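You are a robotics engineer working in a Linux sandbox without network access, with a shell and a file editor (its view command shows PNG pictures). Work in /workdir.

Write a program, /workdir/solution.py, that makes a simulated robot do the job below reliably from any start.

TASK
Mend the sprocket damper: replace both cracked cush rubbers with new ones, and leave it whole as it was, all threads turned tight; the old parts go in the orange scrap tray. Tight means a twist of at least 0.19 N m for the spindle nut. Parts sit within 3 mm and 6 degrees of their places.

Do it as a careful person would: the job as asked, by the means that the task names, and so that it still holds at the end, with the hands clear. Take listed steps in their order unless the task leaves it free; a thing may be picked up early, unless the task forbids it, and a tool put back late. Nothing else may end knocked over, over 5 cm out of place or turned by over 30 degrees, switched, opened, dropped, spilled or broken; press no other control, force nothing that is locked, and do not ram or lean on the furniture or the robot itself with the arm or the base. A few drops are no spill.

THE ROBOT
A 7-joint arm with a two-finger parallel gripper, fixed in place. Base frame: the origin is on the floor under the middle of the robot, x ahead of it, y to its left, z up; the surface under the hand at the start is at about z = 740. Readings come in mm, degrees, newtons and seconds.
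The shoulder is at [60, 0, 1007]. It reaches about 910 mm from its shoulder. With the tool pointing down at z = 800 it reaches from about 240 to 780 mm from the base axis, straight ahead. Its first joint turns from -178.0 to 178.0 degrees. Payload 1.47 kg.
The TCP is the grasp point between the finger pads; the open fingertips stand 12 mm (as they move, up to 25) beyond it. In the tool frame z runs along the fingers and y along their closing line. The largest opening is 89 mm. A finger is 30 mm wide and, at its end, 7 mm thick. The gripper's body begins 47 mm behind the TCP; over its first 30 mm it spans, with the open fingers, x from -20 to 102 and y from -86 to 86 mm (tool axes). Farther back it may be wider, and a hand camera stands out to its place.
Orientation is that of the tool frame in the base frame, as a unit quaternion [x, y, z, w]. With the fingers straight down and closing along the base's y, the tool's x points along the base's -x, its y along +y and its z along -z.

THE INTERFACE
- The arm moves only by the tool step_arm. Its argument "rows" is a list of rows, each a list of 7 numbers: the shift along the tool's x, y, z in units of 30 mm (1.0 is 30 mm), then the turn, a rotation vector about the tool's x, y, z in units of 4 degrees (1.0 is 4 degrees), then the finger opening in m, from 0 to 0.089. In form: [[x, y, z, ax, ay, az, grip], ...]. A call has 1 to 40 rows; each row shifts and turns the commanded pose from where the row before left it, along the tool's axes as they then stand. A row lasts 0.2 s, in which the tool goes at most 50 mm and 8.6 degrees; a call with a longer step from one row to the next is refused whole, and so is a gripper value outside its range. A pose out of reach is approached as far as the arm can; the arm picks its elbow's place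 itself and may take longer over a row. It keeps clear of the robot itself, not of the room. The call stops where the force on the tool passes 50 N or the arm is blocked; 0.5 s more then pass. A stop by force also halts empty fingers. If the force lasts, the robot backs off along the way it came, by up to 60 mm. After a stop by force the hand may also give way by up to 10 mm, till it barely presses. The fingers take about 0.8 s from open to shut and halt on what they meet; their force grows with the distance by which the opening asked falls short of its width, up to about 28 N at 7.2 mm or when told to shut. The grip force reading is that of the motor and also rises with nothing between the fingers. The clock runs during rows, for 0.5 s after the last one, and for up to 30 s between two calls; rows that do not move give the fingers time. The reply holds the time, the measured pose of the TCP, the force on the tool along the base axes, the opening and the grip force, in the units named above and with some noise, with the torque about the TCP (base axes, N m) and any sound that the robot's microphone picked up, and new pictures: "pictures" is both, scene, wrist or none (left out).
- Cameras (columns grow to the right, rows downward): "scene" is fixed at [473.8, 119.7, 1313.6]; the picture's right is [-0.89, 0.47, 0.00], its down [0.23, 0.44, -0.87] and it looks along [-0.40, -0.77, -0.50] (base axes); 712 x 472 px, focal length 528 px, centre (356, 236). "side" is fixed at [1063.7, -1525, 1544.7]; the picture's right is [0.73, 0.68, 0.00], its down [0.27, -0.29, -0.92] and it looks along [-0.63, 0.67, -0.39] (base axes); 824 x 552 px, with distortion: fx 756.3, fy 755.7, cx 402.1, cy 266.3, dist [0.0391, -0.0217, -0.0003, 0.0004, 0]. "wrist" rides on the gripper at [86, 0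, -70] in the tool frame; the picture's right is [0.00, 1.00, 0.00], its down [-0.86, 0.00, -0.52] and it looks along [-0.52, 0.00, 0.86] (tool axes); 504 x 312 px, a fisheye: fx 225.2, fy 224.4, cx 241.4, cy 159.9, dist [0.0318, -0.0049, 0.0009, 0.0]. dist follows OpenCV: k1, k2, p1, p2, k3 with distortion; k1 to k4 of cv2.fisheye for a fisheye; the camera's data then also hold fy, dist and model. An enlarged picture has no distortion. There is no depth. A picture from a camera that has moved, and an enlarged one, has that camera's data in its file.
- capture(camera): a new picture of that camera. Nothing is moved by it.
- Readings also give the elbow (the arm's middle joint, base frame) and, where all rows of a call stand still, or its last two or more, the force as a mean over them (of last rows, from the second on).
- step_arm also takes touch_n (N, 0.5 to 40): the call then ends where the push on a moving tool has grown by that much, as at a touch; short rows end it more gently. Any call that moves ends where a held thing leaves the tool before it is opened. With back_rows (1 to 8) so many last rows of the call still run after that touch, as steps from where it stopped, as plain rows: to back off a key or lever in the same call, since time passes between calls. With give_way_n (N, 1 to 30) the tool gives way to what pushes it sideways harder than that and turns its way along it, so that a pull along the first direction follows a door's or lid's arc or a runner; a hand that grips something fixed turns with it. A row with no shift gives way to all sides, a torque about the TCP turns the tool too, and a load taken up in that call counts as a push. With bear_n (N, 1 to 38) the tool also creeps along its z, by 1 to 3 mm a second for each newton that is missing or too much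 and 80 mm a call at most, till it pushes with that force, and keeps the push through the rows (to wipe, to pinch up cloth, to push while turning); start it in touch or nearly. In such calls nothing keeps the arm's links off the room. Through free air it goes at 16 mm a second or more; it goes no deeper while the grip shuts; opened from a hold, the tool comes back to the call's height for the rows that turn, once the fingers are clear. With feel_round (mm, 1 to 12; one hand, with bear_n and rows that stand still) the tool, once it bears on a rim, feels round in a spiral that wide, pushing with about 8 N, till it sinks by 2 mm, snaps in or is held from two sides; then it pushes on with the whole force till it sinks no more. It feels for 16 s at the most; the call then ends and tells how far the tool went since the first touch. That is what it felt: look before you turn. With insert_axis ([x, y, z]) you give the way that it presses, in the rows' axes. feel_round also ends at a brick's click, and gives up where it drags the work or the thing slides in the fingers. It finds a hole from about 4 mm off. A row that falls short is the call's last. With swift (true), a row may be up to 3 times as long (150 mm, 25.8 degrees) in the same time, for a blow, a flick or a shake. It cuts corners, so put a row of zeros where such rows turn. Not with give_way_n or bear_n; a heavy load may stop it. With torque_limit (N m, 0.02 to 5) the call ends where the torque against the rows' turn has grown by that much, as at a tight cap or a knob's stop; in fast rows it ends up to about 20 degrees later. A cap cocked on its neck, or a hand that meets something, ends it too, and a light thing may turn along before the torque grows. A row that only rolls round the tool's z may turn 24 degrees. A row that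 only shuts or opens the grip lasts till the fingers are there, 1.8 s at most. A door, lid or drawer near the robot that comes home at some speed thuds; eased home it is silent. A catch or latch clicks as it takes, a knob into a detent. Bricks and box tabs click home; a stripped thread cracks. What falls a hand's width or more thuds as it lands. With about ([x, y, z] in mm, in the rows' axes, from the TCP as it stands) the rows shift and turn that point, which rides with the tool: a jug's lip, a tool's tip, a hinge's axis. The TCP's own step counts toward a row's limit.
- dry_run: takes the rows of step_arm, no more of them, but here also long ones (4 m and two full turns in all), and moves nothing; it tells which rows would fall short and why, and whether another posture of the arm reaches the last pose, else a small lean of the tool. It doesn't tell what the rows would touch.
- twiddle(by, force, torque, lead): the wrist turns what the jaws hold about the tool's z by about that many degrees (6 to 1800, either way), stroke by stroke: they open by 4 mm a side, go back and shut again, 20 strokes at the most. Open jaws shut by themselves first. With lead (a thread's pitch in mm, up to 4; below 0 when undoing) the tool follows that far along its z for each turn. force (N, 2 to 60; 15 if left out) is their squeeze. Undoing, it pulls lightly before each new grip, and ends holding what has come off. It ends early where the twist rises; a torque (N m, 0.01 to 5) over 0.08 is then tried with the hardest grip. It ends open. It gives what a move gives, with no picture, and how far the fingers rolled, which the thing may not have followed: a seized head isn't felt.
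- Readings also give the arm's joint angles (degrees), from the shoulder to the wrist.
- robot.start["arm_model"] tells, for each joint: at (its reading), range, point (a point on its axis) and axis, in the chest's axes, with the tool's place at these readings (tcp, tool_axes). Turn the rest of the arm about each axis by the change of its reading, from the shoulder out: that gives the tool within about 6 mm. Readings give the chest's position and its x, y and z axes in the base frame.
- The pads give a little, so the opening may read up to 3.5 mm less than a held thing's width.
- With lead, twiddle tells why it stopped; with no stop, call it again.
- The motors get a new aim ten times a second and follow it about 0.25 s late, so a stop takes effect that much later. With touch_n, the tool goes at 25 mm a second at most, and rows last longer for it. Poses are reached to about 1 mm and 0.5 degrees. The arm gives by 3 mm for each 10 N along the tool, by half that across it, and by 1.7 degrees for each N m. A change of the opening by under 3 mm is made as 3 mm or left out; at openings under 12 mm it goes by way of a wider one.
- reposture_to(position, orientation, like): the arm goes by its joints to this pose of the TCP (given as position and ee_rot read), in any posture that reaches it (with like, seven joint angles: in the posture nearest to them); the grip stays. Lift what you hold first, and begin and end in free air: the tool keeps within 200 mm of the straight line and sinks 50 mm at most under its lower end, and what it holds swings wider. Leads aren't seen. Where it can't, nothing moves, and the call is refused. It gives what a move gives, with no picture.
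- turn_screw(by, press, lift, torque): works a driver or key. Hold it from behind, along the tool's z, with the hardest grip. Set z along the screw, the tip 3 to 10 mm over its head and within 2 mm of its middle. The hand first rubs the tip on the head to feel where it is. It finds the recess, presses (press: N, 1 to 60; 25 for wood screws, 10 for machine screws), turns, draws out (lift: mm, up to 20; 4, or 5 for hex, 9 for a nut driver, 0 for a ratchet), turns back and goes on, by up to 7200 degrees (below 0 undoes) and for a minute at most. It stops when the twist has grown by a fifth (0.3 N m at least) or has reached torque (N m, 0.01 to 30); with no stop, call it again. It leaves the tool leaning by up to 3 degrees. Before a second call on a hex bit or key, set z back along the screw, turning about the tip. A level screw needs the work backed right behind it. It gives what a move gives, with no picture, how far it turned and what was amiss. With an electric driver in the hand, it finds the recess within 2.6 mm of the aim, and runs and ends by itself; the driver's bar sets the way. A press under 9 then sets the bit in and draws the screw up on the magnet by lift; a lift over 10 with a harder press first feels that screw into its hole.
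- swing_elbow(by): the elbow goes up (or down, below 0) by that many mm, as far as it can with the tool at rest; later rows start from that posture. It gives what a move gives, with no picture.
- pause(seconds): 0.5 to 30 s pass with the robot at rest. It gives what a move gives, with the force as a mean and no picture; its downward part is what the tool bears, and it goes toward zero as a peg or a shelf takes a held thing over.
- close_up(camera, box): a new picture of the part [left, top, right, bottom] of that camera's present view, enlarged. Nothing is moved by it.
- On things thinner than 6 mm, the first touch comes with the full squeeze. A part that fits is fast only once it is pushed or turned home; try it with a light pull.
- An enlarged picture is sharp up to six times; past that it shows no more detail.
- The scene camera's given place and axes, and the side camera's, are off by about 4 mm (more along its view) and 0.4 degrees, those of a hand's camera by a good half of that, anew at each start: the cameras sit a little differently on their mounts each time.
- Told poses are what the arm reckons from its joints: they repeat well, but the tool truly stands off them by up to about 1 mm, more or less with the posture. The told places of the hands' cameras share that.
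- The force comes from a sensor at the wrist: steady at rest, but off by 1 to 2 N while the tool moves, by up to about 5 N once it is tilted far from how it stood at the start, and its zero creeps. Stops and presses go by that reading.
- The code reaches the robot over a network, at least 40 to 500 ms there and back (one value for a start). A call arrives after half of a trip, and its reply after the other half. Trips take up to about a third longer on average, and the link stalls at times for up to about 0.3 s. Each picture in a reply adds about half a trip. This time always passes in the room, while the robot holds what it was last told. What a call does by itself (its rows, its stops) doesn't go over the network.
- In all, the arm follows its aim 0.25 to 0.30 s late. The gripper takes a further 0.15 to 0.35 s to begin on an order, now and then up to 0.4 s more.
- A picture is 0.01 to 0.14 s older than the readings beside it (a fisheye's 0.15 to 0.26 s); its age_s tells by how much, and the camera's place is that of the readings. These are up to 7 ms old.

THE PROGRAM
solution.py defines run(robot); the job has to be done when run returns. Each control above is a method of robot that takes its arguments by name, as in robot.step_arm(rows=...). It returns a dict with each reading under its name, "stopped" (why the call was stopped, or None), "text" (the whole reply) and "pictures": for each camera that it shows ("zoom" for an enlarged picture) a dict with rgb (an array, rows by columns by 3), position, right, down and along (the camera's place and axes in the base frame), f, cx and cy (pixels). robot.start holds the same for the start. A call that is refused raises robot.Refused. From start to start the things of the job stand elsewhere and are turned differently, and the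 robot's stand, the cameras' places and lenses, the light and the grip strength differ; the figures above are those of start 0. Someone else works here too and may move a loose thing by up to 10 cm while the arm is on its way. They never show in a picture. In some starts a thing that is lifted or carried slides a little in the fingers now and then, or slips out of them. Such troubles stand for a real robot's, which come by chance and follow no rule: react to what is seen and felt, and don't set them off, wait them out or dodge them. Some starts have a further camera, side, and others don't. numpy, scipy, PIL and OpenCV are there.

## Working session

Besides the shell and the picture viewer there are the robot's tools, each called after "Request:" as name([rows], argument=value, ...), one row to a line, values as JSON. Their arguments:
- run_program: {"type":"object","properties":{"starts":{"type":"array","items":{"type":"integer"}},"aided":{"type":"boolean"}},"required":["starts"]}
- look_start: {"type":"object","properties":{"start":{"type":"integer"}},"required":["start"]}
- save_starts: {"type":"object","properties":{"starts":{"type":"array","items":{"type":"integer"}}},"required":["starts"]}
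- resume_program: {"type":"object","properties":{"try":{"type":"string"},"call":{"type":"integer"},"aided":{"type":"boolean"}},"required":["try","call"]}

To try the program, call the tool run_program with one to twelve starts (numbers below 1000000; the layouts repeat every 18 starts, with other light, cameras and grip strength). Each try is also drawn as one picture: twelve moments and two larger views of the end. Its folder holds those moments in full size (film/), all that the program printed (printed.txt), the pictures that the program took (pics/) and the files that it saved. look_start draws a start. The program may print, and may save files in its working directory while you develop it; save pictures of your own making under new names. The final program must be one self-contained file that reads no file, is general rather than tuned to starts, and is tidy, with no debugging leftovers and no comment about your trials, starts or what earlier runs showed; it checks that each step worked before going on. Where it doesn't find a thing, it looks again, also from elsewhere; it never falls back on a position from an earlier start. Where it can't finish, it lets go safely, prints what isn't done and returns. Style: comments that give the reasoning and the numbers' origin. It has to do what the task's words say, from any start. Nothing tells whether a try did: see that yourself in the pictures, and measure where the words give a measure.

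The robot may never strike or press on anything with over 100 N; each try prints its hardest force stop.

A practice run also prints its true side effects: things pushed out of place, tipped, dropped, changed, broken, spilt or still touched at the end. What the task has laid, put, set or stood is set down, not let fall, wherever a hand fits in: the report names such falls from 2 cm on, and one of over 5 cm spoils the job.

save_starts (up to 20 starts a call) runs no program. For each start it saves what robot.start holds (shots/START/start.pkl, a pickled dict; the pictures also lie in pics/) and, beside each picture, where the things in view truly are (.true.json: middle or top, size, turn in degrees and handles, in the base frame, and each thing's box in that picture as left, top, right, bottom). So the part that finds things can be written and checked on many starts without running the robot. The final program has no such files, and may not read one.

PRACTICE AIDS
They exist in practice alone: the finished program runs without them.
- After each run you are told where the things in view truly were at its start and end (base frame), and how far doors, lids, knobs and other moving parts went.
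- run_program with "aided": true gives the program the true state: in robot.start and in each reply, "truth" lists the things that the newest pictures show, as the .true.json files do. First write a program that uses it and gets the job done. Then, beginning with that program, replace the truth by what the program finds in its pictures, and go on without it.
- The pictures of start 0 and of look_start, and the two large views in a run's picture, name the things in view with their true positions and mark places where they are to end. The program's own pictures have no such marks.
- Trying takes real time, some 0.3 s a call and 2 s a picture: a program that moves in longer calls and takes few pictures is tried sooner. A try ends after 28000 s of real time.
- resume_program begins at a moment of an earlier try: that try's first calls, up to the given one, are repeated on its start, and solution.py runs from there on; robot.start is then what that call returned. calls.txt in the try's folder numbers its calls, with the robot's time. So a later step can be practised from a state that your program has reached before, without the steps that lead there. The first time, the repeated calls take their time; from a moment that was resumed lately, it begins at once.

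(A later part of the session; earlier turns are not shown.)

```bash
cd /workdir; ls; wc -l src/*.py dev/*; cat src/a_head.py src/b_vision.py src/c_models.py
```

```text
__pycache__
dev
pics
runs
shots
solution.py
src
start0
tab.py
   41 src/a_head.py
  144 src/b_vision.py
   83 src/c_models.py
  165 src/d_arm.py
   55 src/e_eye.py
   88 src/f_bench.py
  443 src/g_job.py
   70 dev/base.py
    1 dev/build.sh
   30 dev/cam.py
   26 dev/e1.py
   23 dev/e10.py
   12 dev/e11.py
   10 dev/e12.py
   21 dev/e2.py
    7 dev/e3.py
   25 dev/e4.py
   32 dev/e5.py
   29 dev/e6.py
   17 dev/e7.py
   33 dev/e8.py
    7 dev/e9.py
   11 dev/g1.py
   13 dev/g2.py
   42 dev/g3.py
    8 dev/g4.py
   12 dev/g5.py
   11 dev/g6.py
   27 dev/g7.py
   10 dev/g8.py
   12 dev/lib.py
   14 dev/meas.py
   11 dev/mont.py
    1 dev/pr.sh
   68 dev/spy.py
   16 dev/survey.py
 1618 total
import copy

import cv2
import numpy as np
from scipy import ndimage
from scipy.optimize import least_squares
from scipy.spatial.transform import Rotation


def wrap(angle, period=360.0):
    return (angle + period / 2) % period - period / 2


def unit(angle):
    a = np.radians(angle)
    return np.stack([np.cos(a), np.sin(a)], -1)


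def turned(xy, angle):
    c, s = unit(angle)
    return np.asarray(xy, float) @ np.array([[c, s], [-s, c]])


def bearing(xy):
    return np.degrees(np.arctan2(xy[1], xy[0]))


def norm(v):
    return np.linalg.norm(v, axis=-1)


def at(xy, z):
    xy = np.asarray(xy, float)[..., :2]
    return np.concatenate([xy, np.broadcast_to(np.asarray(z, float)[..., None], xy.shape[:-1] + (1,))], -1)


def grid(centre, half, step):
    n = int(round(half / step))
    ticks = np.arange(-n, n + 1) * step
    return np.stack(np.meshgrid(centre[0] + ticks, centre[1] + ticks), -1)


class View:
    def __init__(self, picture, mount=np.zeros(6)):
        self.picture = picture
        self.rgb = np.asarray(picture['rgb'], np.float32)
        axes = np.array([picture[k] for k in ('right', 'down', 'along')], float).T
        self.origin = np.asarray(picture['position'], float) + axes @ mount[:3]
        self.axes = axes @ Rotation.from_rotvec(mount[3:], degrees=True).as_matrix()

    def project(self, points):
        p = self.picture
        x, y, z = np.moveaxis((points - self.origin) @ self.axes, -1, 0)
        k = p.get('dist')
        if p.get('model') == 'fisheye':
            r = np.hypot(x, y) + 1e-9
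            t = np.arctan2(r, z)
            s = t * np.polyval([*k[3::-1], 1], t * t) / r
            u, v = x * s, y * s
        else:
            z = np.maximum(z, 1e-3)
            u, v = np.clip(x / z, -2, 2), np.clip(y / z, -2, 2)
            if k is not None:
                r2 = np.minimum(u * u + v * v, 1)
                s = 1 + r2 * (k[0] + r2 * (k[1] + r2 * k[4]))
                u, v = (u * s + 2 * k[2] * u * v + k[3] * (r2 + 2 * u * u),
                        v * s + 2 * k[3] * u * v + k[2] * (r2 + 2 * v * v))
        return np.stack([p['f'] * u + p['cx'], p.get('fy', p['f']) * v + p['cy']], -1)

    def sample(self, points):
        uv = self.project(points).astype(np.float32)
        h, w = self.rgb.shape[:2]
        seen = (uv[..., 0] > 1) & (uv[..., 0] < w - 2) & (uv[..., 1] > 1) & (uv[..., 1] < h - 2)
        flat = uv.reshape(uv.shape[0], -1, 2)
        rgb = cv2.remap(self.rgb, flat, None, cv2.INTER_CUBIC, borderMode=cv2.BORDER_REPLICATE)
        return np.clip(rgb, 0, 255).reshape(uv.shape[:-1] + (3,)), seen

    def masked(self, test):
        view = copy.copy(self)
        view.rgb = np.repeat(test(self.rgb)[..., None] * np.float32(200), 3, -1)
        return view

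    def drop(self, rays, z):
        rays = rays @ self.axes.T
        return self.origin[:2] + rays[..., :2] * ((z - self.origin[2]) / rays[..., 2])[..., None]


def circle(radius, z, centre=(0, 0), count=36, side=0):
    normals = unit(np.arange(count) * 360 / count)
    return np.column_stack([at(centre + radius * normals, z), normals, np.full(count, side)])


def polygon(sides, across, z, centre=(0, 0), angle=0, count=6, side=0):
    along = np.tile((np.arange(count) + 0.5) / count - 0.5, sides) * 0.85 * across * np.tan(np.pi / sides)
    normals = unit(angle + np.repeat(np.arange(sides), count) * 360 / sides)
    xy = centre + normals * across / 2 + turned(normals, 90) * along[:, None]
    return np.column_stack([at(xy, z), normals, np.full(len(xy), side)])


def placed(model, pose, view=None):
    points = at(turned(model[:, :2], pose[3]), model[:, 2]) + pose[:3]
    normals = turned(model[:, 3:5], pose[3])
    if view is None:
        return points, normals
    shown = model[:, 5] * np.sum((view.origin - points)[:, :2] * normals, 1) >= 0
    return points, normals, shown


def edge_field(view, xy, z, step):
    rgb, seen = view.sample(at(xy, z))
    image = cv2.GaussianBlur(np.log(rgb + 25), (0, 0), 0.8)
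    gy, gx = np.gradient(image, axis=(0, 1))
    field = ((gx + 1j * gy) ** 2).sum(-1) / ((gx * gx + gy * gy).sum(-1) + 0.03 ** 2)
    return ndimage.gaussian_filter(field * seen, 0.5).astype(np.complex64)


def match(view, model, centre, z, half, step, yaws=(0,)):
    n = int(round(half / step))
    pad = int(norm(model[:, :2]).max() / step) + 2
    xy = grid(centre, (n + pad) * step, step)
    fields = {h: edge_field(view, xy, z + h, step) for h in set(model[:, 2])}
    scores = []
    for yaw in yaws:
        points, normals, shown = placed(model, np.array([*centre[:2], z, yaw]), view)
        cells = np.round((points[:, :2] - centre[:2]) / step).astype(int) + pad
        total = 0
        for (i, j), (nx, ny), h in zip(cells[shown], normals[shown], model[shown, 2]):
            total = total + fields[h][j:j + 2 * n + 1, i:i + 2 * n + 1] * np.complex64((nx - 1j * ny) ** 2)
        scores.append(total.real / shown.sum())
    return xy[pad:-pad, pad:-pad], np.max(scores, 0), np.asarray(yaws)[np.argmax(scores, 0)]


def sightings(view, model, centre, z, half, step, yaws=(0,), count=5):
    xy, score, yaw = match(view, model, centre, z, half, step, yaws)
    peaks = np.argwhere(score == ndimage.maximum_filter(score, int(20 / step)))
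    peaks = peaks[np.argsort(-score[tuple(peaks.T)])[:count]]
    return [(np.array([*xy[j, i], z, yaw[j, i]]), score[j, i]) for j, i in peaks]


def search(view, model, centre, z, half, step, yaws=(0,)):
    return sightings(view, model, centre, z, half, step, yaws, 1)[0]


def edges(view, model, pose, reach):
    points, normals, shown = placed(model, pose, view)
    offsets = np.linspace(-reach - 0.3, reach + 0.3, 2 * int(reach * 10) + 7)
    across = at(normals, 0)[:, None, None] * offsets[:, None, None]
    along = at(turned(normals, 90), 0)[:, None, None] * np.linspace(-0.6, 0.6, 5)[:, None]
    rgb, seen = view.sample(points[:, None, None] + across + along)
    profile = rgb.mean(2)
    slope = norm(ndimage.gaussian_filter1d(profile, 2, axis=1, order=1, mode='nearest'))
    k = np.argmax(slope * np.exp(-0.5 * (offsets / reach) ** 2), 1).clip(1, len(offsets) - 2)
    rows = np.arange(len(k))
    for _ in range(3):
        k = (k + (slope[rows, k + 1] > slope[rows, k]) - (slope[rows, k - 1] > slope[rows, k])).clip(1, len(offsets) - 2)
    a, b, c = slope[rows, k - 1], slope[rows, k], slope[rows, k + 1]
    shift = offsets[k] + (offsets[1] - offsets[0]) * (0.5 * (a - c) / np.minimum(a - 2 * b + c, -1e-6)).clip(-1, 1)
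    weight = (b / (profile.mean((1, 2)) + 25) / 0.03).clip(0, 1) * shown * seen.all((1, 2)) * (b >= np.maximum(a, c))
    return points + at(normals, 0) * shift[:, None], weight


def robust_step(slopes, misses, weights, stiffness, pull=0.0):
    step = np.zeros(slopes.shape[1])
    for scale in (1.0, 0.5, 0.3, 0.2, 0.2):
        w = weights / (1 + ((misses - slopes @ step) / scale) ** 2)
        step = np.linalg.solve(slopes.T @ (slopes * w[:, None]) + np.diag(stiffness),
                               slopes.T @ (w * misses) + stiffness * pull)
    return step


def pose_slopes(points, normals, pose):
    lever = turned(points[:, :2] - pose[:2], 90) * np.pi / 180
    return np.column_stack([normals, np.sum(lever * normals, 1)])


def fit(views, model, pose, reaches=(1.5, 0.8)):
    pose = np.array(pose, float)
    for reach in reaches:
        points, normals = placed(model, pose)
        found, weights = zip(*[edges(view, model, pose, reach) for view in views])
        misses = np.sum((np.array(found) - points)[..., :2] * normals, -1).ravel()
        slopes = np.tile(pose_slopes(points, normals, pose), (len(views), 1))
        pose[[0, 1, 3]] += robust_step(slopes, misses, np.concatenate(weights), np.array([0.05, 0.05, 0.002]))
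    return pose


def oblong(length, width, z, side):
    return np.array([[*(n * across / 2 + turned(n, 90) * t * along), z, *n, side]
                     for n, across, along in zip(unit(90.0 * np.arange(4)), [length, width] * 2, [width, length] * 2)
                     for t in np.linspace(-0.4, 0.4, 12)])


FIFTHS = 72.0 * np.arange(5)
CUP_RING = 44
PLATE_RIMS = polygon(4, 170, 4, count=16)
DISC_RIMS = np.vstack([circle(8.3, 30, 48.8 * unit(a + 36), 14) for a in FIFTHS]
                      + [circle(23.9, 52), circle(18.8, 52)])
BOLT_RIMS = np.vstack([circle(6.9, 34, CUP_RING * unit(a), 8) for a in FIFTHS])
TIP_RIM = circle(4.3, 0, count=24)
TIP_HEIGHT = 166.6
TRAY_OUTLINE = np.vstack([oblong(130, 110, 30, -1), oblong(128, 108, 1, 1)])
TRAY_FLOOR = 4


class Kind:
    def __init__(self, rims, period, radius, height, width, opening, tips, seat, push, flats=0):
        self.rims, self.period, self.radius, self.height, self.width = rims, period, radius, height, width
        self.opening, self.tips, self.seat, self.push, self.flats = opening, tips, seat, push, flats
        self.yaws = np.arange(0, period, 4.0) if period else (0,)


NUT = Kind(np.vstack([polygon(6, 23.9, 15), circle(7.8, 15, count=24)]),
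           period=60, radius=14, height=15, width=24, opening=40, tips=2.5, seat=146, push=8, flats=60)
WASHER = Kind(np.vstack([circle(17.75, 4), circle(8.3, 4, count=24)]),
              period=0, radius=18, height=4, width=35, opening=50, tips=0.3, seat=142, push=6)
SPACER = Kind(np.vstack([circle(12.6, 16), circle(8.3, 16, count=30)]),
              period=0, radius=13, height=16, width=25.5, opening=40, tips=3, seat=126, push=6)
CARRIER = Kind(np.vstack([DISC_RIMS, BOLT_RIMS]),
               period=72, radius=74, height=52, width=48.5, opening=70, tips=36, seat=74, push=10, flats=36)
RUBBER = Kind(np.vstack([circle(15, 23.3), circle(7, 26, count=18), circle(15, 0, side=1)]),
              period=0, radius=15, height=26, width=26.5, opening=42, tips=14, seat=66, push=15)


def tint(rgb):
    r, g, b = np.moveaxis(rgb + 6, -1, 0)
    return np.stack([r - g, (r + g) / 2 - b], -1) / (r + g + b)[..., None] * 3


def yellow(rgb):
    t = tint(rgb)
    return (t[..., 1] > 0.55) & (t[..., 0] > 0) & (t[..., 0] < 0.55 * t[..., 1])


def orange(rgb):
    t = tint(rgb)
    return (t[..., 0] > 0.6) & (t[..., 1] > 0.5)


def ring_colours(view, pose, radii, height):
    xy = pose[:2] + np.multiply.outer(np.asarray(radii, float), unit(np.arange(0, 360, 4)))
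    rgb, seen = view.sample(at(xy, pose[2] + height))
    return rgb.reshape(-1, 3)


def hub_guesses(view, bench):
    xy = grid((0, 0), 850, 5)
    rgb, seen = view.sample(at(xy, bench))
    r = norm(grid((0, 0), 160, 5))
    ring = ((r > 70) & (r < 105)) - 0.5 * ((r > 125) & (r < 160))
    score = cv2.filter2D((yellow(rgb) & seen).astype(np.float32), -1, ring.astype(np.float32))
    score *= (norm(xy) < 780) & (norm(xy) > 250)
    peaks = np.argwhere((score == ndimage.maximum_filter(score, 17)) & (score > 20))
    guesses = [xy[j, i] for j, i in sorted(peaks, key=lambda p: -score[tuple(p)])[:4]]
    return [search(view, CARRIER.rims, guess, bench + CARRIER.seat, 60, 1.5, CARRIER.yaws) for guess in guesses]


def tray_in(view, centre, bench, half):
    xy = grid(centre, half, 3)
    rgb, seen = view.sample(at(xy, bench + 25))
    mask = (orange(rgb) & seen).astype(np.float32)
    share = cv2.blur(mask, (35, 35)) * 2 - cv2.blur(mask, (71, 71)) * 2
    if share.max() < 0.5:
        return None, 0
    guess = xy[np.unravel_index(share.argmax(), share.shape)]
    view = view.masked(orange)
    pose, score = search(view, TRAY_OUTLINE, guess, bench, 36, 2, np.arange(0, 180, 3.0))
    return fit([view], TRAY_OUTLINE, pose, (3, 2)), score
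```

```bash
cd /workdir; cat src/d_arm.py src/e_eye.py src/f_bench.py
```

```text
class Trouble(Exception):
    pass


class GiveUp(Exception):
    pass


SHOULDER = np.array([60.0, 0.0, 1007.0])
WRIST_LENGTH = 250
STRETCH = 705
ROLL_LIMIT = 165
GIVE = 0.7
UP = np.array([0.0, 0.0, 1.0])
LEVEL = np.zeros(3)


def finger_reach(gap):
    return np.interp(gap, [0, 12, 24, 30, 36, 45, 56, 70, 89], [24.1, 24.9, 24.9, 24.8, 24.5, 23.3, 21.8, 18.6, 12.2])


def attitude(heading, lean=LEVEL):
    c, s = unit(heading)
    return Rotation.from_rotvec(lean, degrees=True).as_matrix() @ np.array([[c, s, 0], [s, -c, 0], [0, 0, -1]])


def heading_and_lean(rotation):
    x, y, z, w = Rotation.from_matrix(rotation @ attitude(0).T).as_quat()
    heading = wrap(2 * np.degrees(np.arctan2(z, w)))
    return heading, Rotation.from_matrix(rotation @ attitude(heading).T).as_rotvec(degrees=True)


def azimuth(position):
    return bearing(position[:2] - SHOULDER[:2])


def reaching_lean(position, lean=LEVEL):
    outward = at(unit(azimuth(position) - 90), 0)
    for extra in range(36):
        if norm(position - WRIST_LENGTH * attitude(0, lean + extra * outward)[:, 2] - SHOULDER) <= STRETCH:
            return lean + extra * outward
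    raise Trouble('the place is out of reach')


class Arm:
    def __init__(self, robot):
        self.robot = robot
        self.opening = min(robot.start['finger_gap'], 89)
        self.holding = False
        self.read(robot.start)
        self.take_over_pose()

    def read(self, reply):
        self.position = np.array(reply['position'], float)
        self.rotation = Rotation.from_quat(reply['ee_rot']).as_matrix()
        self.heading, self.lean = heading_and_lean(self.rotation)
        self.force = np.array(reply['ft_force'], float)
        self.torque = np.array(reply['wrist_torque'], float)
        self.gap = reply['finger_gap']
        self.roll = reply['joint angles'][6]
        self.stopped = reply['stopped'] or ''

    def take_over_pose(self, share=1.0):
        if share == 1.0:
            self.aim, self.aim_rotation = self.position, self.rotation
        else:
            self.aim = self.aim + share * (self.position - self.aim)
            miss = Rotation.from_matrix(self.rotation @ self.aim_rotation.T).as_rotvec()
            self.aim_rotation = Rotation.from_rotvec(share * miss).as_matrix() @ self.aim_rotation

    def roll_at(self, position, heading):
        return wrap(self.roll + wrap(azimuth(position) - azimuth(self.position)) - (heading - self.heading))

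    def can_head(self, position, heading):
        return abs(self.roll_at(position, heading)) <= ROLL_LIMIT

    def turn_to(self, position, heading):
        return self.roll + wrap(azimuth(position) - azimuth(self.position)) - self.roll_at(position, heading)

    def send(self, rows, **options):
        self.read(self.robot.step_arm(rows=[[*map(float, row), self.opening / 1000] for row in rows], **options))
        if self.holding and (self.gap < 10 or 'left the tool' in self.stopped):
            self.holding = False
            self.take_over_pose()
            raise Trouble('it slipped out of the fingers')

    def rows_to(self, position, heading, lean, step):
        first_heading, first_lean = heading_and_lean(self.aim_rotation)
        turn = wrap(heading - first_heading)
        turn += 360 * np.round((self.turn_to(position, heading) - turn) / 360)
        count = int(max(norm(position - self.aim) / step, (abs(turn) + norm(lean - first_lean)) / 8)) + 1
        rows, before = [], self.aim_rotation
        for k in range(1, count + 1):
            after = attitude(first_heading + turn * k / count, first_lean + (lean - first_lean) * k / count)
            rows.append([*(before.T @ (position - self.aim) / count / 30),
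                         *(Rotation.from_matrix(before.T @ after).as_rotvec(degrees=True) / 4)])
            before = after
        return rows

    def move(self, position, heading=None, lean=LEVEL, step=30, touch=None, rest=0):
        position = np.array(position, float)
        if heading is None:
            heading = heading_and_lean(self.aim_rotation)[0]
        lean = reaching_lean(position, lean)
        rows = self.rows_to(position, heading, lean, step) + [np.zeros(6)] * rest
        for k in range(0, len(rows), 40):
            self.send(rows[k:k + 40], **({'touch_n': touch} if touch else {}))
            if self.stopped:
                break
        if touch and 'as much as was asked' in self.stopped:
            way = (position - self.aim) / norm(position - self.aim)
            self.aim = self.aim + way * ((self.position - self.aim) @ way)
            return True
        self.aim, self.aim_rotation = position, attitude(heading, lean)
        miss = norm(self.position - position)
        if self.stopped or miss > 12 or abs(wrap(self.heading - heading)) > 4:
            self.take_over_pose()
            raise Trouble(self.stopped or 'the arm fell short of its aim')
        if not touch:
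            self.take_over_pose(1.0 if miss > 1.5 else 0.4)
        return False

    def settle(self, position, heading=None, lean=LEVEL, step=10):
        for _ in range(3):
            self.move(position, heading, lean, step, rest=1)
            if norm((self.position - position)[:2]) < 0.6 and abs(self.position[2] - position[2]) < 1:
                break

    def rise(self, z, step=20):
        if self.position[2] < z - 1:
            self.move(at(self.aim, z), lean=heading_and_lean(self.aim_rotation)[1], step=step)

    def jaws(self, opening):
        self.opening = opening
        self.holding = self.holding and opening == 0
        self.send([np.zeros(6)])

    def feel_in(self, push, spiral):
        try:
            self.send([np.zeros(6)] * 10, bear_n=push, feel_round=spiral)
        finally:
            self.take_over_pose()
            self.aim = self.aim - GIVE * max(self.force[2], 0) * UP

    def press(self, force):
        start = self.aim
        for _ in range(10):
            missing = force - self.force[2]
            if missing < 2:
                break
            target = self.aim + [*(0.25 * self.force[:2]), -min(6, 0.55 * missing)]
            self.send(self.rows_to(target, *heading_and_lean(self.aim_rotation), 3))
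            self.aim = target
            if self.stopped:
                self.take_over_pose()
                break
        self.move(start + 4 * UP, step=6)

    def twiddle(self, **options):
        self.read(self.robot.twiddle(**options))
        self.take_over_pose()
        self.holding = 'still held' in self.stopped
        self.opening = 0 if self.holding else self.gap


class Eye:
    def __init__(self, robot, arm):
        self.robot, self.arm = robot, arm
        self.lens = robot.start['pictures']['wrist']
        self.mount = np.zeros(6)
        first = View(self.lens)
        self.place = arm.rotation.T @ (first.origin - arm.position)
        self.axes = arm.rotation.T @ first.axes

    def wide(self):
        return View(self.robot.capture(camera='wrist')['pictures']['wrist'], self.mount)

    def box(self, point, radius):
        right, down, along = (self.arm.rotation @ self.axes).T
        origin = self.arm.position + self.arm.rotation @ self.place
        view = View({**self.lens, 'position': origin, 'right': right, 'down': down, 'along': along}, self.mount)
        uv = view.project(point + at(radius * unit(np.arange(0, 360, 30)), 0))
        size = np.array(view.rgb.shape[1::-1])
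        half = np.clip(np.ptp(uv, axis=0).max() / 2, 40, 130)
        middle = np.clip((uv.min(0) + uv.max(0)) / 2, half, size - half)
        return [float(v) for v in (*(middle - half), *(middle + half))]

    def close(self, point, radius):
        return View(self.robot.close_up(camera='wrist', box=self.box(point, radius))['pictures']['zoom'], self.mount)

    def calibrate(self, targets):
        poses = np.array([pose for _, pose, _ in targets], float)
        for reach in (None, 1.5, 1.0, 0.7):
            slopes, misses, weights = [], [], []
            for k, (model, _, pictures) in enumerate(targets):
                points, normals = placed(model, poses[k])
                for picture in pictures:
                    view, pose = View(picture, self.mount), poses[k]
                    if reach is None:
                        pose, _ = search(view, model, pose[:2], pose[2], 10, 0.5, [pose[3]])
                    found, weight = edges(view, model, pose, reach or 1.0)
                    rays = (found - view.origin) @ view.axes

                    def miss(mount):
                        return np.sum((View(picture, mount).drop(rays, points[:, 2]) - points[:, :2]) * normals, 1)

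                    slope = np.zeros((len(points), 6 + 3 * len(targets)))
                    misses.append(miss(self.mount))
                    slope[:, :6] = np.transpose([(misses[-1] - miss(self.mount + d)) / 0.01 for d in 0.01 * np.eye(6)])
                    slope[:, 6 + 3 * k:9 + 3 * k] = pose_slopes(points, normals, poses[k])
                    slopes.append(slope)
                    weights.append(weight)
            stiffness = np.concatenate([[0.05] * 3, [3.0] * 3, np.full(3 * len(targets), 1e-3)])
            slopes, misses, weights = np.vstack(slopes), np.concatenate(misses), np.concatenate(weights)
            step = robust_step(slopes, misses, weights, stiffness, np.pad(-self.mount, (0, 3 * len(targets))))
            self.mount = self.mount + step[:6]
            poses[:, [0, 1, 3]] += step[6:].reshape(-1, 3)
        return poses, np.median(abs(misses - slopes @ step)[weights > 0.5])


def hand_points(gap):
    g = gap / 2
    side = [(x, g + out, z) for x in (-15, 0, 15) for out, z in ((0, finger_reach(gap)), (7, finger_reach(gap)),
                                                                 (14, 12), (21, -12))]
    side += [(0, g + 35, -27), (0, g + 47, -42)]
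    side += [(x, y, -47) for x in (-25, 0, 25) for y in (0, 17, 35, 52)]
    side += [(x, 13, -62) for x in (72, 89, 106)] + [(50, 0, -95), (-58, 20, -78)]
    return np.vstack([side, np.array(side) * [1, -1, 1]])


def off_oblong(xy, pose, length, width):
    q = abs(turned(xy - pose[:2], -pose[3])) - [length / 2, width / 2]
    return norm(np.maximum(q, 0)) + np.minimum(q.max(-1), 0)


def gap_to(beside, above):
    return np.where((beside > 0) & (above > 0), np.hypot(beside, above), np.maximum(beside, above))


class Bench:
    CELL = 4

    def __init__(self, views, plate):
        self.plate, self.hub, self.z = plate, plate[:2], plate[2]
        self.xy = grid(self.hub, 480, self.CELL)
        plans = [view.sample(at(self.xy, self.z)) for view in views]
        near = (norm(self.xy - self.hub) > 125) & (norm(self.xy - self.hub) < 170)
        tints = np.vstack([tint(rgb)[near & seen] for rgb, seen in plans])
        self.tint = np.median(tints, 0)
        for _ in range(4):
            self.tint = np.median(tints[norm(tints - self.tint) < 0.1], 0)
        self.bare = np.any([self.is_bare(cv2.blur(rgb, (3, 3))) & seen for rgb, seen in plans], 0)

    def is_bare(self, rgb):
        return norm(tint(rgb) - self.tint) < 0.085

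    def outline(self, tray, parts):
        top = self.bare | (off_oblong(self.xy, self.plate, 170, 170) < 8) | (off_oblong(self.xy, tray, 130, 110) < 8)
        for part in parts:
            top |= norm(self.xy - part.pose[:2]) < part.kind.radius + 8
        top = ndimage.binary_closing(ndimage.binary_opening(top, iterations=1), iterations=2)
        labels, _ = ndimage.label(top)
        top = labels == labels[len(top) // 2, len(top) // 2]
        hull = cv2.fillConvexPoly(np.zeros(top.shape, np.uint8), cv2.convexHull(np.argwhere(top)[:, ::-1].copy()), 1)
        distance = ndimage.distance_transform_edt
        self.inside = self.CELL * (distance(top) - distance(~top))
        self.before_wall = self.inside + self.CELL * distance(hull == 0) * 1.2

    def lookup(self, table, xy):
        cells = (np.asarray(xy, float) - self.xy[0, 0]) / self.CELL
        return ndimage.map_coordinates(table, np.moveaxis(cells[..., ::-1], -1, 0), order=1, mode='nearest')

    def clearance(self, points, tray, parts):
        xy, height = points[..., :2], points[..., 2] - self.z
        off_axis = norm(xy - self.hub)
        gaps = [0.87 * self.lookup(self.before_wall, xy) + 0.5 * height + 6,
                gap_to(off_oblong(xy, self.plate, 170, 170), height - 10),
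                gap_to(off_axis - 75, height - RUBBER.seat),
                gap_to(off_axis - 8, height - TIP_HEIGHT),
                gap_to(abs(off_oblong(xy, tray, 127, 107)) - 2, height - 30)]
        for part in parts:
            beside, above = norm(xy - part.pose[:2]), points[..., 2] - part.pose[2]
            if part.kind is CARRIER:
                gaps += [gap_to(beside - 74, above - 34), gap_to(beside - 25, above - 52)]
            else:
                gaps.append(gap_to(beside - part.kind.radius, above - part.kind.height))
        return np.min(gaps, 0)

    def parking(self, kind, tray, parts, taken):
        xy = self.xy
        beside = [off_oblong(xy, tray, 130, 110), norm(xy - self.hub) - 75]
        beside += [norm(xy - part.pose[:2]) - part.kind.radius - (kind is CARRIER) * 15 for part in parts]
        beside += [norm(xy - spot) - radius for spot, radius in taken]
        beside, plate = np.min(beside, 0), off_oblong(xy, self.plate, 170, 170)
        far = norm(xy - SHOULDER[:2])
        if kind is CARRIER:
            slack = np.min([beside - 80, plate - 55, self.inside - 55, self.before_wall - 50], 0)
            score = np.minimum(slack, 30)
        else:
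            slack = np.min([beside - 30, plate - 25, self.inside - 28], 0)
            score = np.minimum(slack, 25) + 0.15 * np.minimum(self.inside, 110)
        score = score - 0.03 * norm(xy - self.hub) - 0.2 * np.maximum(far - 660, 0)
        score[(slack < 0) | (far > 695) | (norm(xy) < 300)] = -np.inf
        if score.max() == -np.inf:
            raise GiveUp('there is no free place on the bench')
        return xy[np.unravel_index(score.argmax(), score.shape)]
```

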